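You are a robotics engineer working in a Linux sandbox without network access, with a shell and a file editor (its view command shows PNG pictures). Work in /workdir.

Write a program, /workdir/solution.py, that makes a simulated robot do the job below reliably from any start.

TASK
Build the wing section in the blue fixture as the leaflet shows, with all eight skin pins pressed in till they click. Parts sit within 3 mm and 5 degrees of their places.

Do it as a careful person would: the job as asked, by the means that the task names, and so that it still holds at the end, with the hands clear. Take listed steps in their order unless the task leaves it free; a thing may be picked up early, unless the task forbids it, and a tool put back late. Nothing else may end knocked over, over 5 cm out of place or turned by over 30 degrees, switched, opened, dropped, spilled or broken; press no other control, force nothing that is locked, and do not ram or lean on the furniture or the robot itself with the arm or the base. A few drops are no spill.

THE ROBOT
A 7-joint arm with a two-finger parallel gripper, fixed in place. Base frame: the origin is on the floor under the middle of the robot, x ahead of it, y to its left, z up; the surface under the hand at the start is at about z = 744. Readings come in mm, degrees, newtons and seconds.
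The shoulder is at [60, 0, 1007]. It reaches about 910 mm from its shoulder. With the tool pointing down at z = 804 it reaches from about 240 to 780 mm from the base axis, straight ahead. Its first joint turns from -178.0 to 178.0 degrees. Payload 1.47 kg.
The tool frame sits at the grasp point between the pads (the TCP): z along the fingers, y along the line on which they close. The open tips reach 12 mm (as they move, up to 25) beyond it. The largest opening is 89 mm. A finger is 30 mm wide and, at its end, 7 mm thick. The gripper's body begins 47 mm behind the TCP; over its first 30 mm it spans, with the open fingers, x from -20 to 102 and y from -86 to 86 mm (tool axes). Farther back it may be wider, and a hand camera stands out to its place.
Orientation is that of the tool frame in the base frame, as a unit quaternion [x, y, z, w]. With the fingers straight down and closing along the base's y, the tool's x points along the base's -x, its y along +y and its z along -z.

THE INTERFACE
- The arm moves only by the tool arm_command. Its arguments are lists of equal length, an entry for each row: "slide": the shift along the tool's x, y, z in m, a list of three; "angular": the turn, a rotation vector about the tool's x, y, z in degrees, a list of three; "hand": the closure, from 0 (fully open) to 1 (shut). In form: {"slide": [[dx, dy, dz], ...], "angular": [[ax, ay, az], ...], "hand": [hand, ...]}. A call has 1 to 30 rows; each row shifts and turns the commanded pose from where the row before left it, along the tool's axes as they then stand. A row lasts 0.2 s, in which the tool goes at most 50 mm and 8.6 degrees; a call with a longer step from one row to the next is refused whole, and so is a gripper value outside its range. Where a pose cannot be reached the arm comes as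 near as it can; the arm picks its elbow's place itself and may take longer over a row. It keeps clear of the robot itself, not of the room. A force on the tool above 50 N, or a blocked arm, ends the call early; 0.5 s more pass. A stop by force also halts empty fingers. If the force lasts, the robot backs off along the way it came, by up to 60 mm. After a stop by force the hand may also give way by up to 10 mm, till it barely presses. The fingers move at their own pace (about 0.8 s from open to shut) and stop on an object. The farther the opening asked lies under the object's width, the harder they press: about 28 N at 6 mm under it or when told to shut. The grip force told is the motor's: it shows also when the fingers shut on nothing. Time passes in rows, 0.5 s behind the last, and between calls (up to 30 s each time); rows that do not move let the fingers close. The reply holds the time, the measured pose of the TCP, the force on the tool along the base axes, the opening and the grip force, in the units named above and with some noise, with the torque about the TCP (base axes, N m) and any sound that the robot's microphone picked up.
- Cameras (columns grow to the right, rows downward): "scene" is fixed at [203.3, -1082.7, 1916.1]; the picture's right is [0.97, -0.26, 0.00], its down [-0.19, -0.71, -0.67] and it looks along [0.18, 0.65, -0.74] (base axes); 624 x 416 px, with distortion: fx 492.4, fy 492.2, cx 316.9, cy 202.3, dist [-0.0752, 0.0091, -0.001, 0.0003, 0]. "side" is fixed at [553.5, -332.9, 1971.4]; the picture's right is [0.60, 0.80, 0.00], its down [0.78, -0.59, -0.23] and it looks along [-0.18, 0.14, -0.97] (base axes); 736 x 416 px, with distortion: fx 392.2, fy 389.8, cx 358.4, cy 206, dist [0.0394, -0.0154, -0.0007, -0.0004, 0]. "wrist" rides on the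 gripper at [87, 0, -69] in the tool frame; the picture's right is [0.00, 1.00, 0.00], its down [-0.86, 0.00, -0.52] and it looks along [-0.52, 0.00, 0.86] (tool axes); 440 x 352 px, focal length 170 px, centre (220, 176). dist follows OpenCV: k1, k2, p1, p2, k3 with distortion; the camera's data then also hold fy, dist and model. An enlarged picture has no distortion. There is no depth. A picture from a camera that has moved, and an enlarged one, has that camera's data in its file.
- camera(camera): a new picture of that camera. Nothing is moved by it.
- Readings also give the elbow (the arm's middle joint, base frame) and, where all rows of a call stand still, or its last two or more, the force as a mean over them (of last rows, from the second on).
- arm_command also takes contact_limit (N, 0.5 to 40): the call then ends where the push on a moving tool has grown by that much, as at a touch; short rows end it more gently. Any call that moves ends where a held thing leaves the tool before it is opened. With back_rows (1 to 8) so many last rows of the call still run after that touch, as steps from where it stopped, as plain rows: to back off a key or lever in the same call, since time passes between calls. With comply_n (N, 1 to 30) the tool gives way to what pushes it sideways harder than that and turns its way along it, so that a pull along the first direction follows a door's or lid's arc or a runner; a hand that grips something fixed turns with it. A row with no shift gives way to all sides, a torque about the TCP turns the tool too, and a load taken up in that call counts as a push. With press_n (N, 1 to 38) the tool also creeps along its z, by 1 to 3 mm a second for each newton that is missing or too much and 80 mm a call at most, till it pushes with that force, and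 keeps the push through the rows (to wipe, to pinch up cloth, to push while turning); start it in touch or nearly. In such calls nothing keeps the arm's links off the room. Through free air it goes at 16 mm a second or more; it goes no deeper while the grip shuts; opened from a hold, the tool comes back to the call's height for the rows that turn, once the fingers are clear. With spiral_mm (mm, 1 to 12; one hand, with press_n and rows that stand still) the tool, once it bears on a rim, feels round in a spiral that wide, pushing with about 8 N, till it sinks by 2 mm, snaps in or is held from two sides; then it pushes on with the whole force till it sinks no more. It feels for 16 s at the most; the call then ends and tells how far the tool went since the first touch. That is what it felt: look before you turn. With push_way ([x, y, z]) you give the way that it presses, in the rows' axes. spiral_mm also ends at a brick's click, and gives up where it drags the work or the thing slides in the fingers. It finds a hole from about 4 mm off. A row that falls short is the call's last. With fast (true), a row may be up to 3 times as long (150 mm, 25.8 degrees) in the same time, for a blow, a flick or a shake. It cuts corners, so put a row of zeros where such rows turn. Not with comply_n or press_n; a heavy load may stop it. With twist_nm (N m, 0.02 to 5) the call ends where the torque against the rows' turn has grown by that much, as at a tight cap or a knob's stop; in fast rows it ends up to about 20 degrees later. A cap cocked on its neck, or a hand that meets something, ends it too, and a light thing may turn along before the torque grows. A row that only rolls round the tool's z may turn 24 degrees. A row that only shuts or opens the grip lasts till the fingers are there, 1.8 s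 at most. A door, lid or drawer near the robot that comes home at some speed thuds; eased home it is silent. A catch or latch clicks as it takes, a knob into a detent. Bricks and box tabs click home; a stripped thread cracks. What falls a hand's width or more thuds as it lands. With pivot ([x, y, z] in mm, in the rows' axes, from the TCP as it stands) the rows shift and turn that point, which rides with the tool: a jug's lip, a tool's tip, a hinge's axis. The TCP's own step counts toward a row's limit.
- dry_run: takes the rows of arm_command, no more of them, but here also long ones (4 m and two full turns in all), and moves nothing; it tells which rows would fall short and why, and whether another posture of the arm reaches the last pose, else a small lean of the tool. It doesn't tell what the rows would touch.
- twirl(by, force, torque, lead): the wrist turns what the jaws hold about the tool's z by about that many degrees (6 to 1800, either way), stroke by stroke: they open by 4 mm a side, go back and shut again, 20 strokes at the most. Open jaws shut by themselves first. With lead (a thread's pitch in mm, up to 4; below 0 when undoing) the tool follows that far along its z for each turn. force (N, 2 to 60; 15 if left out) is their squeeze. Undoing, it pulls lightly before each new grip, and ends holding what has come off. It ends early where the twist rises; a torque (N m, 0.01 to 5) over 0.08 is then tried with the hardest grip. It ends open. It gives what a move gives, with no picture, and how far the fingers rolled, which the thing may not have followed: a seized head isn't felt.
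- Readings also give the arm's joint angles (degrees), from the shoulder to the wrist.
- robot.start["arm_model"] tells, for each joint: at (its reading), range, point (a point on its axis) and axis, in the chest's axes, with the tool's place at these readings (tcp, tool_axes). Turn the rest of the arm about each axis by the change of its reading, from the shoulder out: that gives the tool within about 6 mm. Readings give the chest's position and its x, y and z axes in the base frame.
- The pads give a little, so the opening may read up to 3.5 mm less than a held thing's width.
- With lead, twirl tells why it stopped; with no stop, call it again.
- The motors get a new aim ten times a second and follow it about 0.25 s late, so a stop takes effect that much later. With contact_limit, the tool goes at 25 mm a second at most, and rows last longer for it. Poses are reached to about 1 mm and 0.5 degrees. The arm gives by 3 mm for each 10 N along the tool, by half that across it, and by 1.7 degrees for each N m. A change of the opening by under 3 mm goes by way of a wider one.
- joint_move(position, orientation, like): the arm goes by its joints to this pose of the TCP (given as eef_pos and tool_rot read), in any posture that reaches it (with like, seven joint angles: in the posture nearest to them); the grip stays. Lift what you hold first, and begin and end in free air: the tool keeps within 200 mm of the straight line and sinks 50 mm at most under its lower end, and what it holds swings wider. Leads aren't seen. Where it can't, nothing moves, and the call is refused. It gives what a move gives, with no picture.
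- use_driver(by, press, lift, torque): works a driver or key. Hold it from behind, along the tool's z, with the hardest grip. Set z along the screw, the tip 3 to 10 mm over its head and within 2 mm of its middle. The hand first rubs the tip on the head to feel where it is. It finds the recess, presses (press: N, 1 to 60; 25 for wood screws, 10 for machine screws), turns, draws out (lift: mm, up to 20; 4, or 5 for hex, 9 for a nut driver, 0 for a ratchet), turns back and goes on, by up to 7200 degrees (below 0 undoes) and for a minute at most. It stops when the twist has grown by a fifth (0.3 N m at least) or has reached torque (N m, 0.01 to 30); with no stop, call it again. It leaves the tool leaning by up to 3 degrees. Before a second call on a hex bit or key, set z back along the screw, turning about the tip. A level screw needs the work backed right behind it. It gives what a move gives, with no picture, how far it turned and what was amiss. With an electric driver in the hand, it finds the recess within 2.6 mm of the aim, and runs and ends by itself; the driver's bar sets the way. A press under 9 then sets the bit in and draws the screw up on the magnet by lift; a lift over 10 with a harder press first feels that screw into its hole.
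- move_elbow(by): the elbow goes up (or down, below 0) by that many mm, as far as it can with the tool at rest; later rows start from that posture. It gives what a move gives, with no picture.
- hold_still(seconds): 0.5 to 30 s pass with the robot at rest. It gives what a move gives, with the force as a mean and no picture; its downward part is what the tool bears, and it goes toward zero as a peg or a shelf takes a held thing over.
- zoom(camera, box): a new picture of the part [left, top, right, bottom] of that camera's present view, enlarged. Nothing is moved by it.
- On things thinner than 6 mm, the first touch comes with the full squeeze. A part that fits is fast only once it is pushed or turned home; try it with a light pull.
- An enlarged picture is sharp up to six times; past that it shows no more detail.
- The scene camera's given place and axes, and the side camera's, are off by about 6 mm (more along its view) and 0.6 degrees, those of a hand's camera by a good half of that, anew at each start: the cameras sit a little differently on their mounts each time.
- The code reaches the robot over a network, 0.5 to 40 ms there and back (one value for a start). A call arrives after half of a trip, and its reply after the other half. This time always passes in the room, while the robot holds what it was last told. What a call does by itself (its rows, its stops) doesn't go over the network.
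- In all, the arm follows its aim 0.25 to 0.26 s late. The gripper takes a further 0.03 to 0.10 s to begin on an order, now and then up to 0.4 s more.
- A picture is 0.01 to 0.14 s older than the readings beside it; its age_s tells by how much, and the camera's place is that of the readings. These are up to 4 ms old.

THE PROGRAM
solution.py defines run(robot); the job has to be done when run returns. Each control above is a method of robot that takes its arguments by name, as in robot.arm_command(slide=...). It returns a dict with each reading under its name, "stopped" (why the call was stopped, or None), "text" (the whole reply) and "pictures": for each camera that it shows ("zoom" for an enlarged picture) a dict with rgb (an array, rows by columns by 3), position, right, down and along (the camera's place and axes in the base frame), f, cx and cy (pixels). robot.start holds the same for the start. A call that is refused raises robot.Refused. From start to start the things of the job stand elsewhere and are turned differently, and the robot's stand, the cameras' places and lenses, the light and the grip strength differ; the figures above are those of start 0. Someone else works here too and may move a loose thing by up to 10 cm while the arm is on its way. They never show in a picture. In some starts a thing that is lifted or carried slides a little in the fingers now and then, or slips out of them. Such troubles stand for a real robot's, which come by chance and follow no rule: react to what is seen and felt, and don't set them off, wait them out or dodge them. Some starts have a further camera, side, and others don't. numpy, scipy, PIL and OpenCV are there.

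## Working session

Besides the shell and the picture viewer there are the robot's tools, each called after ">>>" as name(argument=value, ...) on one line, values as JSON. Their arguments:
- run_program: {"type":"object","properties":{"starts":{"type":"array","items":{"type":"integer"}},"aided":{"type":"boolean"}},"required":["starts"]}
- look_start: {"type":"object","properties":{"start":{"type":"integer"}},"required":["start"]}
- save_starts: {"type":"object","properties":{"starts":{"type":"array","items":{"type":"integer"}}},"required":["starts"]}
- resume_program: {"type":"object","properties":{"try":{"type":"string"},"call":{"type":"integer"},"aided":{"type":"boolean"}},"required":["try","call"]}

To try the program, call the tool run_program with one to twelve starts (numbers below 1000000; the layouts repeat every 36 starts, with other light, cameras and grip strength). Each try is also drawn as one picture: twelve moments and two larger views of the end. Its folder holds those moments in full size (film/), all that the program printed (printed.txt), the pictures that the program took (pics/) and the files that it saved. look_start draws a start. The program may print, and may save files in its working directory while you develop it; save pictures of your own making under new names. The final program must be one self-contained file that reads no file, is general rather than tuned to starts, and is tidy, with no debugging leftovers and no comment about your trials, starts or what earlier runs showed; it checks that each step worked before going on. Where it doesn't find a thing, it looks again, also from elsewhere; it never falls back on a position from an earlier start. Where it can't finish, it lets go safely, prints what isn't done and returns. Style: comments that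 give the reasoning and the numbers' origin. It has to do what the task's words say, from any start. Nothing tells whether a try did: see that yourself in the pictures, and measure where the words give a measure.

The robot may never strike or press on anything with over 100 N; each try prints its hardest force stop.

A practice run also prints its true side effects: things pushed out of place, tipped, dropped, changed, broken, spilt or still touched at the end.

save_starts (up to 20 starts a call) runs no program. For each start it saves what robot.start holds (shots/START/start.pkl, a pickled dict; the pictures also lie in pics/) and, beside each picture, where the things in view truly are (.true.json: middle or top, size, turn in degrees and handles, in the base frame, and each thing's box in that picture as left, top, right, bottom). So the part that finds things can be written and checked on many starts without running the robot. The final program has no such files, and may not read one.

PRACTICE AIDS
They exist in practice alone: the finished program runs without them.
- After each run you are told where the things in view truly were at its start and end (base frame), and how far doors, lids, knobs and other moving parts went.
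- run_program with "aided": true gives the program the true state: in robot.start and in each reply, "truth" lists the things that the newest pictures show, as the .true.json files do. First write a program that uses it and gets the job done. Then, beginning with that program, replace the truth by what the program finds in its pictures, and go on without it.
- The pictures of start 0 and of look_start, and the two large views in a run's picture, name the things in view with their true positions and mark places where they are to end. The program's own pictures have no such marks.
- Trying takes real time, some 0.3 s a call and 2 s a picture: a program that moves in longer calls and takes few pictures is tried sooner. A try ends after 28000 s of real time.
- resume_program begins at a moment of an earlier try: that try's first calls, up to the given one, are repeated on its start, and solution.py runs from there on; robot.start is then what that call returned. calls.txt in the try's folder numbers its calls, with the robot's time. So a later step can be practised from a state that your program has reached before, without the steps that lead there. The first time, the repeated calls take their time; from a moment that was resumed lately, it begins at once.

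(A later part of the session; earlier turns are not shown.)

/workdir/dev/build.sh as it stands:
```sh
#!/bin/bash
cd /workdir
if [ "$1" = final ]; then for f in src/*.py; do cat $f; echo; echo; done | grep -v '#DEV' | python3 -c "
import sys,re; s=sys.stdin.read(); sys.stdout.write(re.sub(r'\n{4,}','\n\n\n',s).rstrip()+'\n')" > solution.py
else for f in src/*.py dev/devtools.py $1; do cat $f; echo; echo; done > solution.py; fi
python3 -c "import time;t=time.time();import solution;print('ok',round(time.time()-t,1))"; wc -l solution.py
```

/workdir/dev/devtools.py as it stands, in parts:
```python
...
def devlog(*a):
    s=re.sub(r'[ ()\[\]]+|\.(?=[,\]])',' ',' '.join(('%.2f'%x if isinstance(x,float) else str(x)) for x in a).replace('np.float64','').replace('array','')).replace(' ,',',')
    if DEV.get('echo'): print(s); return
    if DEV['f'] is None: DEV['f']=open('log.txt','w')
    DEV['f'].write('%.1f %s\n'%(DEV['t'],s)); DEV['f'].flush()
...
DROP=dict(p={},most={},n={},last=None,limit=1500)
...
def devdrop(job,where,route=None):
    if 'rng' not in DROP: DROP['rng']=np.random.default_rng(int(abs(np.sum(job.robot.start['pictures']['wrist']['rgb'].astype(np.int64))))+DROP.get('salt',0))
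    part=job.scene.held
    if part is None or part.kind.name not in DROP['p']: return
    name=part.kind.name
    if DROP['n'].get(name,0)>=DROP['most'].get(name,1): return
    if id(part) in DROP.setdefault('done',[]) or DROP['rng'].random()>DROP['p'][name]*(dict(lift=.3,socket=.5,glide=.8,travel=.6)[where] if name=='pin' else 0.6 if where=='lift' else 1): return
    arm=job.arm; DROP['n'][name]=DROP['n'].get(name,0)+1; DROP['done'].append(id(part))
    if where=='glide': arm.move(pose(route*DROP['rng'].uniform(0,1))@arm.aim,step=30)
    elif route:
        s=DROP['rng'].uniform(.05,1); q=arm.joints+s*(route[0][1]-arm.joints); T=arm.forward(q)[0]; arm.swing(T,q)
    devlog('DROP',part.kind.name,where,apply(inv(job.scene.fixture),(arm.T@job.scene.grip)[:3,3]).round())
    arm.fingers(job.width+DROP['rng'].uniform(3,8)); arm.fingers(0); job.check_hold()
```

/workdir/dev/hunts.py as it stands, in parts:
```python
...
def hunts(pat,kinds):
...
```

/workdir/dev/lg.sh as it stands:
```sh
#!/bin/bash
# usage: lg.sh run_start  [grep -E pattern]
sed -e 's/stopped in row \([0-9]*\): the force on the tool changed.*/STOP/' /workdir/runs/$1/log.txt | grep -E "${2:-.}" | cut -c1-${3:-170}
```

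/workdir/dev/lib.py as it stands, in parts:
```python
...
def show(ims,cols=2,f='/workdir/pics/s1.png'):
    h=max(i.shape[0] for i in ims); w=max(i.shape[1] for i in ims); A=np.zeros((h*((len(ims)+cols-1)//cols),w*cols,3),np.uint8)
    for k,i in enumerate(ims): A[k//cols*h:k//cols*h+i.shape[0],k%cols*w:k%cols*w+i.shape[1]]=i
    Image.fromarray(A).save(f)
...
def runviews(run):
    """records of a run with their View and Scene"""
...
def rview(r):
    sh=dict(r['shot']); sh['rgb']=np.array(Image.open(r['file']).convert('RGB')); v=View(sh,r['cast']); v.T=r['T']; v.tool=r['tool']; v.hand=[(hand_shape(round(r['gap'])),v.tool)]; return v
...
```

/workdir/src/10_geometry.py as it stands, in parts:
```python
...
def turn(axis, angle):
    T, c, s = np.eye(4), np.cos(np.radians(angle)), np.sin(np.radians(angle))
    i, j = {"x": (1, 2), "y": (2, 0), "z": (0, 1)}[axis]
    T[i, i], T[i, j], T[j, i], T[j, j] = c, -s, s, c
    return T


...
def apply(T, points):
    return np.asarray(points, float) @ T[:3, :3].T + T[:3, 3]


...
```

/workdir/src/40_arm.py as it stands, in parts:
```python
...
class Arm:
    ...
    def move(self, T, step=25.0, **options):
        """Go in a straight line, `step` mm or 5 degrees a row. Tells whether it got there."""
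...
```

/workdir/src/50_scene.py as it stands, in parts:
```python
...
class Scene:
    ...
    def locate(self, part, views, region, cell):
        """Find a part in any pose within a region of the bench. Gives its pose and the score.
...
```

```bash
cd /workdir; export OMP_NUM_THREADS=1 OPENBLAS_NUM_THREADS=1; dev/lg.sh 014_start110 "." 170 | awk '$1>=170 && $1<=330' | grep -v -E "truth|hold|grasped" | head -60; cat > /tmp/a.py <<'E'
exec(open('dev/u7.py').read().rsplit('if __name__',1)[0])
for run,t,sc,part,close,far,p,z,score,tr in hunts('014_start108',['pin']):
    if t<800: continue
    T,s=sc.locate(part,close,(-240,-140,-140,-40),2); print(apply(inv(sc.fixture),T[:3,3]),T[:3,2],s)
    R=runviews(run); k=max(j for j in range(len(R)) if R[j]['t']<=787.6); V=[rview(r) for r in R[k-3:k+1]]
    T,s=sc.locate(part,V,(-365,115,-393,87),3); print(apply(inv(sc.fixture),T[:3,3]),T[:3,2],s)
E
python3 /tmp/a.py
```

```text
175.8 in 0, 0 -0.14 0.19 0.76 0.17 -1.9 0.11 short 0 -0.2 -0.4 0.1 True
182.5 seated rib -0.15 0.09 0.11 0.05 0.08 -0.07 0.92
182.5 plan spar -16. -225. -12  grip 24. 0. 35  z 0. -0. -1  w 14 roll 0 slant 0 open 28 cost 0.49
187.4 hover spar 0.29 0.03 -0.13 0.01 -0. 0.03 0.99
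196.2 DROP spar lift -18. -225. 85  
197.4  TEXT 'heard: thud' 
198.3 SETBACK the spar slipped out of the fingers
212.5  blob 5228 -19. -226. -12  -0. 0.01 1. 0.88
212.5  blob 5228 -19. -223. -12  0. -0.07 1. 0.83
212.5  blob 5228 -19. -228. -12  -0. 0.05 1. 0.87
212.5  blob 5228 -19. -226. 24  0. 0. -1  0.76
212.5  flat 0.87 0.88
229.8  blob 4592 -19. -222. -12  0. -0.09 1. 0.79
229.8  blob 4592 -19. -223. -12  0. -0.08 1. 0.81
229.8  blob 4592 -19. -221. -12  0.01 -0.15 0.99 0.78
229.8  blob 4592 -6. -225. 24  -0. 0.08 -1. 0.66
229.8  blob 273 108. -113. 59  -0.44 -0.84 -0.32 0.17
229.8  blob 273 99. -121. 80  -0.62 -0.68 -0.4 0.30
229.8  blob 273 132. -126. 6  -0.23 0.92 0.32 0.11
229.8  blob 273 120. -100. 0  0.78 -0.58 0.23 0.08
229.8  blob 80 -81. -152. -11  -0.03 -0.52 0.85 0.69
229.8  blob 80 -87. -164. -35  0.09 0.23 0.97 0.27
229.8  blob 80 -53. -152. -10  -0.04 -0.56 0.83 0.70
229.8  blob 80 -54. -170. -12  -0.01 -0.1 1. 0.82
229.8  flat 0.93 0.82
229.8 hunt spar -53.94 -173.6 -12. 0. -0. 1  0.93
229.8 plan spar -54. -174. -12  grip -24. -0. 44  z 0. 0. -1  w 14 roll 0 slant 0 open 28 cost 2.08
245.4 hover spar 0.15 -0.13 0.08 -0. -0.02 0.04 0.98
264.0 in 0, 0 -0.39 -0.09 0.03 -0.08 -0.04 -0.05 short 0 -0.1 0. -2.4 True
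270.6 seated spar -0.03 0.39 0.73 0. -0.07 -0.04 0.98
270.6 plan spar -38. -175. -12  grip 24. 0. 44  z 0. -0. -1  w 14 roll 0 slant 0 open 28 cost 2.08
278.1 hover spar 0. 0. -0. 0. 0. 0  0.00
278.1 SETBACK a spar is not where it was
292.1  blob 4032 -7. -226. -12  -0. 0.02 1. 0.77
292.1  blob 4032 -19. -226. 24  0. -0. -1  0.78
292.1  blob 4032 -19. -226. -12  -0. 0.01 1. 0.91
292.1  blob 4032 -19. -226. 24  0. -0. -1  0.77
292.1  flat 0.90 0.91
307.0  blob 3876 -19. -226. -12  -0. 0.01 1. 0.92
307.0  blob 3876 -19. -226. -12  -0. 0.01 1. 0.92
307.0  blob 3876 -19. -226. -12  -0. 0.01 1. 0.92
307.0  blob 3876 -19. -226. -12  -0. 0.01 1. 0.92
307.0  flat 0.90 0.92
307.0 hunt spar -19.16 -225.76 -12. 0. -0. 1  0.90
307.0 plan spar -19. -226. -12  grip -24. -0. 35  z 0. 0. -1  w 14 roll 0 slant 0 open 28 cost 0.49
314.0 hover spar -0.05 -0.09 0.09 -0. 0.01 0.06 0.99
329.1 in 0, 0 -0.28 0.1 0.12 0. -0.02 -0.16 short 0 0.3 0.7 -1.8 True
 blob -124. -154. 120  -0. -0. 1  0.00
 blob -124. -154. 120  -0. -0. 1  0.00
 blob -192. -101. -2  0.49 0.85 -0.21 0.64
 blob -177. -80. -1  -0.63 -0.68 -0.37 0.59
 blob -194. -101. -6  0.58 0.82 -0.01 0.78
 blob -194. -101. -5  0.58 0.82 -0.02 0.77
 blob -177. -80. -2  -0.63 -0.68 -0.37 0.59
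 blob -177. -80. -1  -0.63 -0.69 -0.35 0.59
 flat 0.78 0.78
[-193.91 -100.64   -6.05] [0.58 0.82 0.  ] 0.7770222204657504
 blob -123. -150. 121  0.03 -0.11 0.99 0.12
 blob -123. -150. 121  0.03 -0.11 0.99 0.12
 blob -196. -87. -22  0.64 0.22 0.74 0.61
 blob -180. -98. 11  -0.07 0.7 -0.71 0.61
 blob -194. -100. -6  0.58 0.81 -0.01 0.79
 blob -194. -100. -6  0.58 0.81 -0.01 0.78
 blob -193. -87. -23  0.52 0.16 0.84 0.55
 blob -180. -84. -0  -0.41 0.04 -0.91 0.58
 flat 0.78 0.79
[-194.29 -100.11   -6.05] [ 0.59  0.81 -0.  ] 0.7791569098312798
```

```bash
cd /workdir; python3 - <<'E'
s=open('dev/devtools.py').read()
s=s.replace("    devlog('DROP',part.kind.name","    if name in DROP.get('roll',()):\n        P=arm.T@job.scene.grip; arm.move(P@turn('x',DROP['rng'].choice([-35,35]))@inv(P)@arm.aim)\n    devlog('DROP',part.kind.name")
s=s.replace("    if where=='glide': arm.move","    if where=='socket': return\n    if where=='glide': arm.move").replace("dict(lift=.3,socket=.5,glide=.8,travel=.6)","dict(lift=.3,socket=0,glide=.8,travel=.8)")
open('dev/devtools.py','w').write(s)
E
cat > dev/x_spar.py <<'E'
DROP.update(p=dict(spar=1.0), most=dict(spar=1), last='spar', roll=('spar',), limit=1000)
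E
dev/build.sh dev/x_spar.py
```

```text
ok 1.3
1810 solution.py
```

>>> run_program(starts=[144,145,146,147,148,149,150,151], aided=true)

```text
start 144: the program ran to its end; ended at 546 s after 316 calls; force stops 0; side effects: none; picture: runs/015_start144/film.png
truly, at the start (base frame, mm): wing rib middle [402.0, 238.0, 773.0], turned -90.0 degrees; wing rib middle [402.0, 204.0, 773.0], turned -90.0 degrees; wing rib middle [402.0, 170.0, 773.0], turned -90.0 degrees; wing rib middle [402.0, 136.0, 773.0], turned -90.0 degrees; wing rib middle [402.0, 102.0, 773.0], turned -90.0 degrees; wing spar middle [416.0, -267.0, 758.0], turned -4.0 degrees; stringer middle [349.0, 287.0, 746.0], turned 4.0 degrees; wing spar middle [413.0, -314.0, 758.0], turned 0.0 degrees; stringer middle [516.0, 391.0, 746.0], turned 27.0 degrees; skin panel middle [615.0, -452.0, 754.0], turned 1.0 degrees; skin pin middle [274.0, -552.0, 771.0], turned 0.0 degrees; skin pin middle [310.0, -552.0, 771.0], turned 0.0 degrees; skin pin middle [346.0, -552.0, 771.0], turned 0.0 degrees; skin pin middle [382.0, -552.0, 771.0], turned 0.0 degrees; skin pin middle [418.0, -552.0, 771.0], turned 0.0 degrees; skin pin middle [454.0, -552.0, 771.0], turned 0.0 degrees
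truly, at the end (base frame, mm): wing rib middle [413.0, 1.0, 777.0], turned -90.0 degrees; wing rib middle [413.0, -47.0, 777.0], turned -90.0 degrees; wing rib middle [413.0, -95.0, 777.0], turned -90.0 degrees; wing rib middle [413.0, -143.0, 777.0], turned -90.0 degrees; wing rib middle [413.0, -191.0, 777.0], turned -90.0 degrees; wing spar middle [340.0, -95.0, 784.0], turned -90.0 degrees; stringer middle [349.0, 287.0, 746.0], turned 4.0 degrees; wing spar middle [461.0, -95.0, 784.0], turned 90.0 degrees; stringer middle [516.0, 391.0, 746.0], turned 27.0 degrees; skin panel middle [615.0, -452.0, 754.0], turned 1.0 degrees; skin pin middle [274.0, -552.0, 771.0], turned 0.0 degrees; skin pin middle [310.0, -552.0, 771.0], turned 0.0 degrees; skin pin middle [346.0, -552.0, 771.0], turned 0.0 degrees; skin pin middle [382.0, -552.0, 771.0], turned 0.0 degrees; skin pin middle [418.0, -552.0, 771.0], turned 0.0 degrees; skin pin middle [454.0, -552.0, 771.0], turned 0.0 degrees
Trying again: the spar slipped out of the fingers
Trying again: the spar slipped out of the fingers
Trying again: the fingers shut to 0.0 mm, not on the spar
Trying again: the fingers shut to 0.1 mm, not on the spar
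Not in place: 2 x stringer, 1 x skin, 8 x pin

start 145: the program ran to its end; ended at 315 s after 200 calls; force stops 0; side effects: none; picture: runs/015_start145/film.png
truly, at the start (base frame, mm): wing rib middle [116.0, 594.0, 773.0], turned -45.0 degrees; wing rib middle [140.0, 570.0, 773.0], turned -45.0 degrees; wing rib middle [165.0, 546.0, 773.0], turned -45.0 degrees; wing rib middle [189.0, 522.0, 773.0], turned -45.0 degrees; wing rib middle [213.0, 498.0, 773.0], turned -45.0 degrees; wing spar middle [512.0, 272.0, 758.0], turned 52.0 degrees; stringer middle [117.0, 669.0, 746.0], turned 52.0 degrees; wing spar middle [338.0, 175.0, 758.0], turned -40.0 degrees; stringer middle [39.0, 710.0, 746.0], turned 47.0 degrees; skin panel middle [607.0, 149.0, 754.0], turned 44.0 degrees; skin pin middle [584.0, -55.0, 771.0], turned 45.0 degrees; skin pin middle [610.0, -30.0, 771.0], turned 45.0 degrees; skin pin middle [635.0, -4.0, 771.0], turned 45.0 degrees; skin pin middle [660.0, 21.0, 771.0], turned 45.0 degrees; skin pin middle [686.0, 47.0, 771.0], turned 45.0 degrees; skin pin middle [711.0, 72.0, 771.0], turned 45.0 degrees
truly, at the end (base frame, mm): wing rib middle [291.0, 434.0, 777.0], turned -45.0 degrees; wing rib middle [325.0, 400.0, 777.0], turned -45.0 degrees; wing rib middle [359.0, 366.0, 777.0], turned -45.0 degrees; wing rib middle [393.0, 332.0, 777.0], turned -45.0 degrees; wing rib middle [427.0, 298.0, 777.0], turned -45.0 degrees; wing spar middle [393.0, 399.0, 784.0], turned 135.0 degrees; stringer middle [117.0, 669.0, 746.0], turned 52.0 degrees; wing spar middle [308.0, 315.0, 784.0], turned 135.0 degrees; stringer middle [39.0, 710.0, 746.0], turned 47.0 degrees; skin panel middle [607.0,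 149.0, 754.0], turned 44.0 degrees; skin pin middle [584.0, -55.0, 771.0], turned 45.0 degrees; skin pin middle [610.0, -30.0, 771.0], turned 45.0 degrees; skin pin middle [635.0, -4.0, 771.0], turned 45.0 degrees; skin pin middle [660.0, 21.0, 771.0], turned 45.0 degrees; skin pin middle [686.0, 47.0, 771.0], turned 45.0 degrees; skin pin middle [711.0, 72.0, 771.0], turned 45.0 degrees
Trying again: the spar slipped out of the fingers
Not in place: 2 x stringer, 1 x skin, 8 x pin

start 146: the program ran to its end; ended at 626 s after 363 calls; force stops 0; side effects: none; picture: runs/015_start146/film.png
truly, at the start (base frame, mm): wing rib middle [452.0, 388.0, 773.0], turned -90.0 degrees; wing rib middle [452.0, 354.0, 773.0], turned -90.0 degrees; wing rib middle [452.0, 320.0, 773.0], turned -90.0 degrees; wing rib middle [452.0, 286.0, 773.0], turned -90.0 degrees; wing rib middle [452.0, 252.0, 773.0], turned -90.0 degrees; wing spar middle [396.0, -119.0, 758.0], turned -4.0 degrees; stringer middle [469.0, 547.0, 746.0], turned 162.0 degrees; wing spar middle [434.0, -170.0, 758.0], turned 2.0 degrees; stringer middle [535.0, 447.0, 746.0], turned -8.0 degrees; skin panel middle [440.0, -278.0, 754.0], turned -1.0 degrees; skin pin middle [324.0, -402.0, 771.0], turned 0.0 degrees; skin pin middle [360.0, -402.0, 771.0], turned 0.0 degrees; skin pin middle [396.0, -402.0, 771.0], turned 0.0 degrees; skin pin middle [432.0, -402.0, 771.0], turned 0.0 degrees; skin pin middle [468.0, -402.0, 771.0], turned 0.0 degrees; skin pin middle [504.0, -402.0, 771.0], turned 0.0 degrees
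truly, at the end (base frame, mm): wing rib middle [463.0, 151.0, 777.0], turned -90.0 degrees; wing rib middle [463.0, 103.0, 777.0], turned -90.0 degrees; wing rib middle [462.0, 55.0, 777.0], turned -90.0 degrees; wing rib middle [462.0, 7.0, 777.0], turned -90.0 degrees; wing rib middle [462.0, -41.0, 777.0], turned -90.0 degrees; wing spar middle [510.0, 55.0, 784.0], turned -90.0 degrees; stringer middle [469.0, 547.0, 746.0], turned 162.0 degrees; wing spar middle [390.0, 55.0, 784.0], turned -90.0 degrees; stringer middle [535.0, 447.0, 746.0], turned -8.0 degrees; skin panel middle [440.0, -278.0, 754.0], turned -1.0 degrees; skin pin middle [324.0, -402.0, 771.0], turned 0.0 degrees; skin pin middle [360.0, -402.0, 771.0], turned 0.0 degrees; skin pin middle [396.0, -402.0, 771.0], turned 0.0 degrees; skin pin middle [432.0, -402.0, 771.0], turned 0.0 degrees; skin pin middle [468.0, -402.0, 771.0], turned 0.0 degrees; skin pin middle [504.0, -402.0, 771.0], turned 0.0 degrees
Trying again: the spar slipped out of the fingers
Trying again: the fingers shut to 0.0 mm, not on the spar
Trying again: the fingers shut to 0.0 mm, not on the spar
Trying again: stopped on the way: the held thing left the tool; the commanded pose is now the measured one
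Trying again: the spar does not lie between the fingers as planned
Not in place: 2 x stringer, 1 x skin, 8 x pin

start 147: the program ran to its end; ended at 558 s after 331 calls; force stops 0; side effects: none; picture: runs/015_start147/film.png
truly, at the start (base frame, mm): wing rib middle [402.0, 338.0, 773.0], turned -90.0 degrees; wing rib middle [402.0, 304.0, 773.0], turned -90.0 degrees; wing rib middle [402.0, 270.0, 773.0], turned -90.0 degrees; wing rib middle [402.0, 236.0, 773.0], turned -90.0 degrees; wing rib middle [402.0, 202.0, 773.0], turned -90.0 degrees; wing spar middle [441.0, -195.0, 758.0], turned 0.0 degrees; stringer middle [376.0, 483.0, 746.0], turned -11.0 degrees; wing spar middle [400.0, -229.0, 758.0], turned 0.0 degrees; stringer middle [524.0, 386.0, 746.0], turned 0.0 degrees; skin panel middle [492.0, -345.0, 754.0], turned -174.0 degrees; skin pin middle [274.0, -452.0, 771.0], turned 0.0 degrees; skin pin middle [310.0, -452.0, 771.0], turned 0.0 degrees; skin pin middle [346.0, -452.0, 771.0], turned 0.0 degrees; skin pin middle [382.0, -452.0, 771.0], turned 0.0 degrees; skin pin middle [418.0, -452.0, 771.0], turned 0.0 degrees; skin pin middle [454.0, -452.0, 771.0], turned 0.0 degrees
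truly, at the end (base frame, mm): wing rib middle [412.0, 101.0, 777.0], turned -90.0 degrees; wing rib middle [413.0, 53.0, 777.0], turned -90.0 degrees; wing rib middle [413.0, 5.0, 777.0], turned -90.0 degrees; wing rib middle [413.0, -43.0, 777.0], turned -90.0 degrees; wing rib middle [412.0, -91.0, 777.0], turned -90.0 degrees; wing spar middle [340.0, 5.0, 784.0], turned -90.0 degrees; stringer middle [376.0, 483.0, 746.0], turned -11.0 degrees; wing spar middle [460.0, 5.0, 784.0], turned 90.0 degrees; stringer middle [524.0, 386.0, 746.0], turned 0.0 degrees; skin panel middle [492.0, -345.0, 754.0], turned -174.0 degrees; skin pin middle [274.0, -452.0, 771.0], turned 0.0 degrees; skin pin middle [310.0, -452.0, 771.0], turned 0.0 degrees; skin pin middle [346.0, -452.0, 771.0], turned 0.0 degrees; skin pin middle [382.0, -452.0, 771.0], turned 0.0 degrees; skin pin middle [418.0, -452.0, 771.0], turned 0.0 degrees; skin pin middle [454.0, -452.0, 771.0], turned 0.0 degrees
Trying again: the spar slipped out of the fingers
Trying again: the fingers shut to 0.1 mm, not on the spar
Trying again: the fingers shut to 0.2 mm, not on the spar
Not in place: 2 x stringer, 1 x skin, 8 x pin

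start 148: the program ran to its end; ended at 502 s after 287 calls; force stops 0; side effects: none; picture: runs/015_start148/film.png
truly, at the start (base frame, mm): wing rib middle [116.0, 665.0, 773.0], turned -45.0 degrees; wing rib middle [140.0, 641.0, 773.0], turned -45.0 degrees; wing rib middle [165.0, 617.0, 773.0], turned -45.0 degrees; wing rib middle [189.0, 593.0, 773.0], turned -45.0 degrees; wing rib middle [213.0, 569.0, 773.0], turned -45.0 degrees; wing spar middle [494.0, 324.0, 758.0], turned 42.0 degrees; stringer middle [-2.0, 748.0, 746.0], turned -129.0 degrees; wing spar middle [484.0, 235.0, 758.0], turned 38.0 degrees; stringer middle [37.0, 685.0, 746.0], turned 32.0 degrees; skin panel middle [578.0, 159.0, 754.0], turned 47.0 degrees; skin pin middle [584.0, 15.0, 771.0], turned 45.0 degrees; skin pin middle [610.0, 41.0, 771.0], turned 45.0 degrees; skin pin middle [635.0, 66.0, 771.0], turned 45.0 degrees; skin pin middle [660.0, 92.0, 771.0], turned 45.0 degrees; skin pin middle [686.0, 117.0, 771.0], turned 45.0 degrees; skin pin middle [711.0, 143.0, 771.0], turned 45.0 degrees
truly, at the end (base frame, mm): wing rib middle [291.0, 505.0, 777.0], turned -45.0 degrees; wing rib middle [325.0, 471.0, 777.0], turned -45.0 degrees; wing rib middle [359.0, 437.0, 777.0], turned -45.0 degrees; wing rib middle [393.0, 403.0, 777.0], turned -45.0 degrees; wing rib middle [427.0, 369.0, 777.0], turned -45.0 degrees; wing spar middle [308.0, 386.0, 784.0], turned 135.0 degrees; stringer middle [-2.0, 748.0, 746.0], turned -129.0 degrees; wing spar middle [393.0, 471.0, 784.0], turned -45.0 degrees; stringer middle [37.0, 685.0, 746.0], turned 32.0 degrees; skin panel middle [578.0, 159.0, 754.0], turned 47.0 degrees; skin pin middle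 [584.0, 15.0, 771.0], turned 45.0 degrees; skin pin middle [610.0, 41.0, 771.0], turned 45.0 degrees; skin pin middle [635.0, 66.0, 771.0], turned 45.0 degrees; skin pin middle [660.0, 92.0, 771.0], turned 45.0 degrees; skin pin middle [686.0, 117.0, 771.0], turned 45.0 degrees; skin pin middle [711.0, 143.0, 771.0], turned 45.0 degrees
Trying again: the spar slipped out of the fingers
Trying again: the fingers shut to 0.3 mm, not on the spar
Trying again: the fingers shut to 0.0 mm, not on the spar
Not in place: 2 x stringer, 1 x skin, 8 x pin

start 149: the program ran to its end; ended at 818 s after 423 calls; force stops 0; side effects: none; picture: runs/015_start149/film.png
truly, at the start (base frame, mm): wing rib middle [552.0, 388.0, 773.0], turned -90.0 degrees; wing rib middle [552.0, 354.0, 773.0], turned -90.0 degrees; wing rib middle [552.0, 320.0, 773.0], turned -90.0 degrees; wing rib middle [552.0, 286.0, 773.0], turned -90.0 degrees; wing rib middle [552.0, 252.0, 773.0], turned -90.0 degrees; wing spar middle [570.0, -141.0, 758.0], turned 0.0 degrees; stringer middle [548.0, 421.0, 746.0], turned 2.0 degrees; wing spar middle [494.0, -191.0, 758.0], turned -174.0 degrees; stringer middle [688.0, 507.0, 746.0], turned 176.0 degrees; skin panel middle [523.0, -304.0, 754.0], turned -1.0 degrees; skin pin middle [424.0, -402.0, 771.0], turned 0.0 degrees; skin pin middle [460.0, -402.0, 771.0], turned 0.0 degrees; skin pin middle [496.0, -402.0, 771.0], turned 0.0 degrees; skin pin middle [532.0, -402.0, 771.0], turned 0.0 degrees; skin pin middle [568.0, -402.0, 771.0], turned 0.0 degrees; skin pin middle [604.0, -402.0, 771.0], turned 0.0 degrees
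truly, at the end (base frame, mm): wing rib middle [563.0, 151.0, 777.0], turned -90.0 degrees; wing rib middle [562.0, 103.0, 777.0], turned -90.0 degrees; wing rib middle [562.0, 55.0, 777.0], turned -90.0 degrees; wing rib middle [562.0, 7.0, 777.0], turned -90.0 degrees; wing rib middle [562.0, -41.0, 777.0], turned -90.0 degrees; wing spar middle [490.0, 55.0, 784.0], turned 90.0 degrees; stringer middle [548.0, 421.0, 746.0], turned 2.0 degrees; wing spar middle [610.0, 55.0, 784.0], turned -90.0 degrees; stringer middle [688.0, 507.0, 746.0], turned 176.0 degrees; skin panel middle [523.0, -304.0, 754.0], turned -1.0 degrees; skin pin middle [424.0, -402.0, 771.0], turned 0.0 degrees; skin pin middle [460.0, -402.0, 771.0], turned 0.0 degrees; skin pin middle [496.0, -402.0, 771.0], turned 0.0 degrees; skin pin middle [532.0, -402.0, 771.0], turned 0.0 degrees; skin pin middle [568.0, -402.0, 771.0], turned 0.0 degrees; skin pin middle [604.0, -402.0, 771.0], turned 0.0 degrees
Trying again: the spar slipped out of the fingers
Trying again: the spar does not lie between the fingers as planned
Trying again: the spar does not lie between the fingers as planned
Trying again: the spar does not lie between the fingers as planned
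Trying again: the fingers shut to 0.0 mm, not on the spar
Trying again: the fingers shut to 0.0 mm, not on the spar
Not in place: 2 x stringer, 1 x skin, 8 x pin

start 150: the program ran to its end; ended at 484 s after 291 calls; force stops 0; side effects: none; picture: runs/015_start150/film.png
truly, at the start (base frame, mm): wing rib middle [502.0, 388.0, 773.0], turned -90.0 degrees; wing rib middle [502.0, 354.0, 773.0], turned -90.0 degrees; wing rib middle [502.0, 320.0, 773.0], turned -90.0 degrees; wing rib middle [502.0, 286.0, 773.0], turned -90.0 degrees; wing rib middle [502.0, 252.0, 773.0], turned -90.0 degrees; wing spar middle [448.0, -126.0, 758.0], turned -173.0 degrees; stringer middle [590.0, 430.0, 746.0], turned -1.0 degrees; wing spar middle [657.0, -46.0, 758.0], turned 88.0 degrees; stringer middle [513.0, 548.0, 746.0], turned 159.0 degrees; skin panel middle [496.0, -288.0, 754.0], turned -178.0 degrees; skin pin middle [374.0, -402.0, 771.0], turned 0.0 degrees; skin pin middle [410.0, -402.0, 771.0], turned 0.0 degrees; skin pin middle [446.0, -402.0, 771.0], turned 0.0 degrees; skin pin middle [482.0, -402.0, 771.0], turned 0.0 degrees; skin pin middle [518.0, -402.0, 771.0], turned 0.0 degrees; skin pin middle [554.0, -402.0, 771.0], turned 0.0 degrees
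truly, at the end (base frame, mm): wing rib middle [512.0, 151.0, 777.0], turned -90.0 degrees; wing rib middle [512.0, 103.0, 777.0], turned -90.0 degrees; wing rib middle [513.0, 55.0, 777.0], turned -90.0 degrees; wing rib middle [512.0, 7.0, 777.0], turned -90.0 degrees; wing rib middle [513.0, -41.0, 777.0], turned -90.0 degrees; wing spar middle [560.0, 55.0, 784.0], turned 90.0 degrees; stringer middle [590.0, 430.0, 746.0], turned -1.0 degrees; wing spar middle [440.0, 55.0, 784.0], turned -90.0 degrees; stringer middle [513.0, 548.0, 746.0], turned 159.0 degrees; skin panel middle [496.0, -288.0, 754.0], turned -178.0 degrees; skin pin middle [374.0, -402.0, 771.0], turned 0.0 degrees; skin pin middle [410.0, -402.0, 771.0], turned 0.0 degrees; skin pin middle [446.0, -402.0, 771.0], turned 0.0 degrees; skin pin middle [482.0, -402.0, 771.0], turned 0.0 degrees; skin pin middle [518.0, -402.0, 771.0], turned 0.0 degrees; skin pin middle [554.0, -402.0, 771.0], turned 0.0 degrees
Trying again: the spar slipped out of the fingers
Trying again: the fingers shut to 0.1 mm, not on the spar
Trying again: the fingers shut to 0.2 mm, not on the spar
Not in place: 2 x stringer, 1 x skin, 8 x pin

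start 151: the program ran to its end; ended at 501 s after 286 calls; force stops 0; side effects: none; picture: runs/015_start151/film.png
truly, at the start (base frame, mm): wing rib middle [452.0, 388.0, 773.0], turned -90.0 degrees; wing rib middle [452.0, 354.0, 773.0], turned -90.0 degrees; wing rib middle [452.0, 320.0, 773.0], turned -90.0 degrees; wing rib middle [452.0, 286.0, 773.0], turned -90.0 degrees; wing rib middle [452.0, 252.0, 773.0], turned -90.0 degrees; wing spar middle [422.0, -127.0, 758.0], turned 7.0 degrees; stringer middle [443.0, 466.0, 746.0], turned 180.0 degrees; wing spar middle [453.0, -177.0, 758.0], turned 0.0 degrees; stringer middle [407.0, 545.0, 746.0], turned -172.0 degrees; skin panel middle [581.0, -277.0, 754.0], turned -177.0 degrees; skin pin middle [324.0, -402.0, 771.0], turned 0.0 degrees; skin pin middle [360.0, -402.0, 771.0], turned 0.0 degrees; skin pin middle [396.0, -402.0, 771.0], turned 0.0 degrees; skin pin middle [432.0, -402.0, 771.0], turned 0.0 degrees; skin pin middle [468.0, -402.0, 771.0], turned 0.0 degrees; skin pin middle [504.0, -402.0, 771.0], turned 0.0 degrees
truly, at the end (base frame, mm): wing rib middle [462.0, 151.0, 777.0], turned -90.0 degrees; wing rib middle [462.0, 103.0, 777.0], turned -90.0 degrees; wing rib middle [462.0, 55.0, 777.0], turned -90.0 degrees; wing rib middle [462.0, 7.0, 777.0], turned -90.0 degrees; wing rib middle [462.0, -41.0, 777.0], turned -90.0 degrees; wing spar middle [390.0, 55.0, 784.0], turned -90.0 degrees; stringer middle [443.0, 466.0, 746.0], turned 180.0 degrees; wing spar middle [510.0, 56.0, 784.0], turned 90.0 degrees; stringer middle [407.0, 545.0, 746.0], turned -172.0 degrees; skin panel middle [581.0, -277.0, 754.0], turned -177.0 degrees;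 skin pin middle [324.0, -402.0, 771.0], turned 0.0 degrees; skin pin middle [360.0, -402.0, 771.0], turned 0.0 degrees; skin pin middle [396.0, -402.0, 771.0], turned 0.0 degrees; skin pin middle [432.0, -402.0, 771.0], turned 0.0 degrees; skin pin middle [468.0, -402.0, 771.0], turned 0.0 degrees; skin pin middle [504.0, -402.0, 771.0], turned 0.0 degrees
Trying again: the spar slipped out of the fingers
Trying again: the fingers shut to 0.2 mm, not on the spar
Trying again: the fingers shut to 0.0 mm, not on the spar
Not in place: 2 x stringer, 1 x skin, 8 x pin
```

```bash
cd /workdir; for s in 144 146 147 149; do echo "== $s"; dev/lg.sh 015_start$s "DROP|hunt|SETBACK|ASIDE|plan spar|grasped|hold " 150 | awk '$1>=225' | cut -c1-150; done
```

```text
== 144
229.1 hunt spar 17.82 -216.82 -12. 0. -0. 1  0.85
229.1 plan spar 18. -217. -12  grip 24. 0. 44  z 0. -0. -1  w 14 roll 0 slant 0 open 28 cost 1.43
251.1 grasped 13.90 0.7 -0.5 0.1 0.57 -0. -0.26 -0. -0.11 0. 
251.1 hold 0.07 -0.03 -0.38 -0. 0.05 -0.07 1.00
259.1 DROP spar travel 58. -31. 87  
260.9 SETBACK the spar slipped out of the fingers
293.2 hunt spar 198.88 -30.9 -4.95 -1. 0. 0  0.84
293.2 ASIDE spar 199. -31. -5  grip -0. -18. 18  z 0. 1. 0  w 36 roll 0 slant 0 open 46 cost 0.88 carry -0. 189. 17  
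315.0 grasped 35.80 -0.3 -0.3 -0.4 0.04 -0. -0.41 -0. 0.28 -0. 
315.0 hold -0.22 0.04 -0.42 -0.02 0.03 -0.01 0.92
323.9 hold -0.07 0.01 0.17 -0.01 0.2 -0.01 0.89
359.1 hunt spar 0.3 188.61 17.44 0. 1. -0.02 0.86
359.1 plan spar 0. 189. 17  grip 24. 0. 40  z 0. -0. -1  w 14 roll 40 slant 51 open 67 cost 15.70
375.0 grasped 0.00 -0.1 0.9 0. 0.57 0. 1.7 -0. -0.02 -0. 
377.4 SETBACK the fingers shut to 0.0 mm, not on the spar
412.3 hunt spar -1.81 166.4 17.94 0.06 1. -0.02 0.87
412.3 plan spar -2. 166. 18  grip -24. -0. 40  z 0. 0. -1  w 14 roll 40 slant 51 open 67 cost 15.24
428.3 grasped 0.10 -0.2 0.5 -1.1 0.68 -0. 0.36 -0. -0.03 -0. 
430.7 SETBACK the fingers shut to 0.1 mm, not on the spar
465.2 hunt spar -1.02 155.67 -6.58 -0. 0.71 0.7 0.78
465.2 plan spar -1. 156. -7  grip -72. -0. 40  z 0. 0. -1  w 14 roll 40 slant 6 open 71 cost 11.86
491.3 grasped 14.00 -0.5 1.6 1.1 0.23 -0. 0.25 0. -0.1 -0. 
491.3 hold 0.21 0.21 4.33 0.05 -0.09 -0.06 0.97
496.4 hold 0.04 -0.09 -0.03 0.01 0.89 -0.03 0.97
501.6 hold -0.09 -0.03 0.02 0.02 0.03 0.01 1.00
508.8 plan spar 16. -172. -12  grip -36. -0. 44  z 0. 0. -1  w 14 roll 0 slant 0 open 28 cost 1.87
519.5 grasped 14.10 0.3 -0.1 -0.3 -0.22 0. 0.06 0. -0.2 0. 
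519.5 hold -0.34 0.05 -0.16 0. -0.52 0.03 0.96
525.3 hold 0.08 -0.02 -0.13 0. 0.16 -0.1 0.95
529.1 hold 0.03 0.01 -0.09 -0. -0.03 -0.01 0.98
== 146
229.0 hunt spar -14.67 -224.84 -4.95 0.08 -1. 0. 0.81
229.0 plan spar -41. -175. -12  grip 24. 0. 44  z 0. -0. -1  w 14 roll 0 slant 0 open 28 cost 2.08
241.0 plan spar -54. -174. -12  grip 24. 0. 44  z 0. -0. -1  w 14 roll 0 slant 0 open 28 cost 2.08
250.2 grasped 13.70 0.4 -0.3 -0.4 0.3 -0. 0.46 -0. -0.1 0. 
250.2 hold 0.41 0.31 -0.05 0.01 0.07 -0.04 0.98
259.1 hold -0.02 0.04 -0. 0. -0.03 0.14 0.86
264.4 hold 0.03 -0.05 -0.07 0. -0.07 -0.01 1.00
299.9 hunt spar -14.53 -225.15 -4.37 0.08 -0.99 0.07 0.86
299.9 ASIDE spar -15. -225. -4  grip -0. -18. 18  z 0. 1. 0  w 36 roll 0 slant 4 open 50 cost 0.63 carry -0. 189. 17  
315.9 grasped 36.00 -0.7 -0.1 -0.1 -0.57 -0. -0.16 -0. -0.01 -0. 
315.9 hold -0.27 0.28 -0.33 -0. -0.02 0.13 0.90
322.7 hold 0. -0. 0.05 -0. -0.03 -0. 0.85
359.4 hunt spar 0.09 189.12 17.05 0. 1. -0  0.86
359.4 plan spar 0. 189. 17  grip 24. 0. 40  z 0. -0. -1  w 14 roll 40 slant 50 open 64 cost 16.69
377.0 grasped 0.00 0. 0.4 -0.3 -0.55 0. 0.01 0. 0.11 0. 
379.4 SETBACK the fingers shut to 0.0 mm, not on the spar
409.9 hunt spar -2.39 168.32 16.92 0.08 1. -0.01 0.84
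409.9 plan spar -2. 168. 17  grip -24. -0. 40  z 0. 0. -1  w 14 roll 40 slant 51 open 64 cost 16.25
432.5 grasped 0.00 0.1 0.1 -0.6 -0.17 0. -0.08 -0. 0.1 -0. 
435.0 SETBACK the fingers shut to 0.0 mm, not on the spar
470.3 hunt spar -1.13 154.81 -6.75 -0. 0.73 0.68 0.82
470.3 plan spar -1. 155. -7  grip -84. -0. 50  z 0.5 0. -0.9 w 14 roll 30 slant 34 open 55 cost 15.38
496.2 grasped 14.00 0.3 2.9 0.5 1.01 -0. 0.23 0. -0.14 -0. 
496.2 hold 0.3 0.2 4.58 0.03 -0.56 0.03 0.77
501.3 SETBACK stopped on the way: the held thing left the tool; the commanded pose is now the measured one
531.8 hunt spar -28.23 123.85 40.79 -0.7 -0.59 0.39 0.87
531.8 plan spar -28. 124. 41  grip 36. 0. 50  z -0.5 -0. -0.9 w 14 roll 12 slant 47 open 43 cost 9.33
548.7 grasped 14.00 -0.3 -0.7 0.5 0.31 0. 0.63 -0. 0. 0. 
548.7 hold 51.44 -0.02 -8.1 0. -9.17 0. 0.50
551.6 SETBACK the spar does not lie between the fingers as planned
579.6 hunt spar -29.12 123.7 40.73 -0.7 -0.59 0.4 0.85
579.6 plan spar -29. 124. 41  grip 30. 0. 46  z -0.3 -0. -1. w 14 roll 22 slant 41 open 54 cost 10.23
597.3 grasped 13.80 -0.8 -1.6 0.4 -0.21 -0. 0.45 0. -0.11 -0. 
597.3 hold 0.12 0.43 -1.98 0.06 1.84 0.18 0.97
603.8 hold 0.18 -0.02 -0.23 0.03 -0.05 0.08 0.92
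608.4 hold -0.15 -0.05 -0.01 0.02 0.09 0.01 0.95
== 147
233.0 hunt spar 56.06 -163.44 -4.95 0.18 -0.98 0. 0.85
233.0 plan spar 0. -234. -12  grip 24. 0. 35  z 0. -0. -1  w 14 roll 0 slant 0 open 24 cost 1.02
256.9 grasped 13.90 -0.2 0.1 0.8 0.28 0. -0.39 -0. -0.22 -0. 
256.9 hold 0.22 0.23 -0.31 0.02 0.03 0.03 1.00
262.1 hold -0.02 0.06 -0.12 0. 0.02 -0.03 0.94
267.4 hold 0.01 -0.12 -0.04 -0.01 0.09 0.01 1.00
303.0 hunt spar 56.16 -163.56 -4.95 0.18 -0.98 -0. 0.85
303.0 ASIDE spar 56. -164. -5  grip 110. -18. 18  z 0. 1. 0  w 36 roll 0 slant 0 open 50 cost 8.42 drag 30. -179. -5  
320.2 grasped 36.20 -0.1 0.8 0.3 -0.9 0. 0.34 -0. -0.18 -0. 
320.2 hold 0.29 0.07 -0.17 -0.01 0.13 -0.03 0.92
354.6 hunt spar 30.34 -177.72 -4.95 0.18 -0.98 0. 0.88
354.6 ASIDE spar 30. -178. -5  grip 24. 18. 18  z 0. -1. 0  w 36 roll 0 slant 0 open 46 cost 1.68 carry -0. 189. 17  
370.5 grasped 35.80 1.3 1.8 1.1 -0.12 -0. 0.39 -0. 0.04 0. 
370.5 hold -0.18 0.17 -0.23 -0.01 0.08 -0.03 0.92
376.9 hold -0.02 0.01 0.14 -0. -0.03 -0.01 0.91
413.4 hunt spar 0.32 188.74 17.78 0. 1. -0.01 0.85
413.4 plan spar 0. 189. 18  grip -24. -0. 40  z 0. 0. -1  w 14 roll 40 slant 51 open 67 cost 15.22
429.7 grasped 0.10 -0.3 -0.4 -0.5 0.02 0. -0.26 -0. -0.14 0. 
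432.2 SETBACK the fingers shut to 0.1 mm, not on the spar
460.8 hunt spar -1.55 169.3 17.36 0.06 1. -0.01 0.86
460.8 plan spar -2. 169. 17  grip 24. 0. 40  z 0. -0. -1  w 14 roll 40 slant 50 open 67 cost 15.69
477.5 grasped 0.20 -0.7 -1.1 0.5 0.21 -0. 0.48 0. -0.18 0. 
480.0 SETBACK the fingers shut to 0.2 mm, not on the spar
509.5 hunt spar -1.3 156.3 -6.61 -0. 0.71 0.71 0.85
509.5 plan spar -1. 156. -7  grip -72. 0. 40  z 0. -0. -1  w 14 roll 40 slant 5 open 64 cost 13.90
529.1 grasped 13.80 1.7 2.3 0.3 -0.57 -0. 0.12 0. 0.03 -0. 
529.1 hold 0.17 0.34 3.66 0.02 0.13 0.06 0.96
535.9 hold 0.11 -0.06 -0.15 -0. -0.79 0.03 0.95
541.1 hold 0.04 -0.05 -0.02 -0. 0.21 -0.05 0.96
== 149
238.0 hunt spar -3.22 -281.66 7.75 0.25 -0.97 0.03 0.59
306.5 hunt spar 34.25 -310.63 -1.65 -0.27 0.96 -0.03 0.68
306.5 ASIDE spar 34. -311. -2  grip 0. -18. 18  z 0. 1. -0  w 36 roll 0 slant 2 open 50 cost 0.42 carry -0. 189. 16  
328.1 grasped 36.10 -1. 1.3 0.2 -0.36 -0. 0.39 0. 0.14 -0. 
328.1 hold -29.52 -0.23 3.78 0. 2.57 0.07 0.76
331.1 SETBACK the spar does not lie between the fingers as planned
367.4 hunt spar 34.45 -309.8 -1.56 -0.27 0.96 -0.01 0.65
367.4 ASIDE spar 34. -310. -2  grip 24. -18. 18  z 0. 1. -0  w 36 roll 0 slant 0 open 50 cost 1.23 carry -0. 189. 16  
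389.0 grasped 36.00 0.7 -0.4 -0.3 0.3 -0. 0.57 -0. 0.05 -0. 
389.0 hold -29.98 0.07 -2.64 0.01 -3.19 -0.02 0.74
391.9 SETBACK the spar does not lie between the fingers as planned
428.7 hunt spar 34.66 -309.78 -1.99 -0.27 0.96 -0.01 0.63
428.7 ASIDE spar 35. -310. -2  grip 0. -18. 18  z 0. 1. -0  w 36 roll 0 slant 0 open 50 cost 3.25 carry -0. 189. 16  
450.8 grasped 36.00 -0.5 1.2 -0.2 0.63 -0. 0.45 0. -0.02 -0. 
450.8 hold -29.78 -0.17 1.29 0. 1.32 0.03 0.85
454.5 SETBACK the spar does not lie between the fingers as planned
491.2 hunt spar -3.82 -282.46 -1.71 0.28 -0.96 -0. 0.75
491.2 ASIDE spar -4. -282. -2  grip -48. -18. 18  z 0. 1. 0  w 36 roll 0 slant 0 open 50 cost 4.21 carry -0. 189. 16  
512.5 grasped 36.30 -0.7 -0.3 0.6 -0.22 -0. 0.05 -0. -0.24 -0. 
512.5 hold -0.34 -0.02 -0.16 -0. 0.1 -0.28 0.78
518.5 hold -0.07 0.03 0.19 0. 0.15 0.13 0.80
560.8 hunt spar -0.4 224.33 17.58 -0. -1. 0  0.84
560.8 ASIDE spar -0. 224. 18  grip -24. -18. 18  z 0. 1. 0  w 36 roll 0 slant 0 open 50 cost 4.16 carry -0. 189. 16  
579.4 grasped 36.10 -0.2 -0.5 1. -0.33 0. -0.31 -0. -0.37 -0. 
579.4 hold -0.62 0.03 -0.21 0. -0.38 0.12 0.94
586.7 hold -0.02 -0.04 0.13 -0. -0.1 0.02 0.91
624.0 hunt spar -1.01 188.64 17.88 0. 1. 0  0.83
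624.0 plan spar -1. 189. 18  grip 24. -0. 40  z 0. 0. -1  w 14 roll 40 slant 50 open 67 cost 16.12
647.5 grasped 0.00 0.4 -0.4 -0.8 -0.93 -0. 0.41 -0. 0.03 0. 
650.1 SETBACK the fingers shut to 0.0 mm, not on the spar
680.2 hunt spar 1.35 169.42 17.45 -0.08 1. -0.01 0.84
680.2 plan spar 1. 169. 17  grip -24. -0. 40  z 0. 0. -1  w 14 roll 40 slant 51 open 67 cost 15.17
701.6 grasped 0.00 0.3 -0.3 0.4 0.32 0. -0.1 -0. -0.13 0. 
704.1 SETBACK the fingers shut to 0.0 mm, not on the spar
740.2 hunt spar 1.62 155.32 -6.48 -0. 0.72 0.7 0.73
740.2 plan spar 2. 155. -6  grip -72. -0. 40  z 0. 0. -1  w 14 roll 40 slant 6 open 64 cost 13.47
765.7 grasped 14.10 0.7 2.7 0.8 -0.08 -0. -0.07 -0. -0.28 -0. 
765.7 hold 0.09 0.11 4.42 0.03 -0.23 -0.01 0.95
771.8 hold -0.21 -0.06 0.16 0.02 1.33 0.02 0.98
776.9 hold -0.06 -0.02 0. 0.03 0.08 -0. 1.00
783.4 plan spar 19. -196. -12  grip 24. 0. 35  z 0. -0. -1  w 14 roll 0 slant 0 open 28 cost 0.44
792.6 grasped 14.10 0.1 0. 0. -0.25 -0. 0.55 -0. -0.17 0. 
792.6 hold 0.06 -0.03 -0.86 -0. 0.08 -0.12 1.00
797.9 hold 0.03 0.03 -0.05 0. 0.06 0.09 0.99
803.1 hold 0.01 0.03 -0.03 0. 0.03 0.04 1.00
```

```bash
cd /workdir; export OMP_NUM_THREADS=1 OPENBLAS_NUM_THREADS=1; dev/lg.sh 015_start146 "." 150 | awk '$1>=531.8 && $1<=552' | grep -v blob;  dev/lg.sh 015_start149 "." 150 | awk '$1>=290 && $1<=331' ; cat > /tmp/a.py <<'E'
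exec(open('dev/t5.py').read().split("if __name__")[0])
ims=[]
for run,t in (('015_start146',548.7),('015_start149',306.5),('015_start149',328.1)):
    R=runviews(run); k=min(range(len(R)),key=lambda i:abs(R[i]['t']-t)); ims+=[rview(R[k-1]).rgb.astype(np.uint8),rview(R[k]).rgb.astype(np.uint8)]
show([ims[i] for i in (0,2,4,1,3,5)],3)
E
python3 /tmp/a.py
```

```text
531.8  flat 0.46 0.87
531.8 hunt spar -28.23 123.85 40.79 -0.7 -0.59 0.39 0.87
531.8  truth-est -0.17 0.24 0.5 140.00 67
531.8 plan spar -28. 124. 41  grip 36. 0. 50  z -0.5 -0. -0.9 w 14 roll 12 slant 47 open 43 cost 9.33
541.8 hover spar 0.19 0.03 0.02 0.4 0.12 0.04 0.85
541.8  truth-est -0.4 0.33 0.48 140.00 67
548.7 grasped 14.00 -0.3 -0.7 0.5 0.31 0. 0.63 -0. 0. 0. 
548.7  scanned 51.44 -0.02 -8.1 0. -9.17 0. 0.00 0.50
548.7 hold 51.44 -0.02 -8.1 0. -9.17 0. 0.50
548.7  truth-est -49.19 0.68 6.84 140.00 57
551.6 SETBACK the spar does not lie between the fingers as planned
306.5  blob -25. -207. 84  -0.22 0.58 0.78 0.15
306.5  blob -57. -246. -11  0.04 0.01 1. 0.00
306.5  blob 71. -295. 24  -0.2 0.7 -0.69 0.51
306.5  blob 75. -283. 3  0.03 0.34 0.94 0.46
306.5  blob 34. -311. -2  -0.27 0.96 -0.03 0.68
306.5  blob 118. -253. 8  0.19 -0.85 -0.48 0.43
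306.5  blob -9. -159. -12  0.43 0.9 -0.11 0.04
306.5  blob -4. -161. -18  0.3 0.76 0.58 0.07
306.5  blob -19. -141. -13  0.06 0.85 -0.53 0.05
306.5  blob -110. -117. -36  0.21 0.36 0.91 0.09
306.5  blob -87. -121. -45  -0.72 0.51 0.48 0.18
306.5  blob -102. -132. -45  0.02 0.88 0.47 0.13
306.5  blob -100. -118. -66  0.28 0.88 0.39 0.19
306.5  blob -91. -99. -47  -0.81 -0.52 -0.27 0.11
306.5  flat 0.67 0.68
306.5 hunt spar 34.25 -310.63 -1.65 -0.27 0.96 -0.03 0.68
306.5  truth-est -30.03 0.46 0.44 -164.00 90
306.5 ASIDE spar 34. -311. -2  grip 0. -18. 18  z 0. 1. -0  w 36 roll 0 slant 2 open 50 cost 0.42 carry -0. 189. 16  
322.9 hover spar -0.24 -0.16 0.43 0.04 -0.02 0.07 0.60
322.9  truth-est -29.78 0.67 0.02 -164.00 90
328.1 grasped 36.10 -1. 1.3 0.2 -0.36 -0. 0.39 0. 0.14 -0. 
328.1  scanned -29.18 -0.36 4.2 -0. 2.35 0.18 0.58 0.76
328.1 hold -29.52 -0.23 3.78 0. 2.57 0.07 0.76
328.1  truth-est -0.25 -2.91 -0.79 -164.00 90
```

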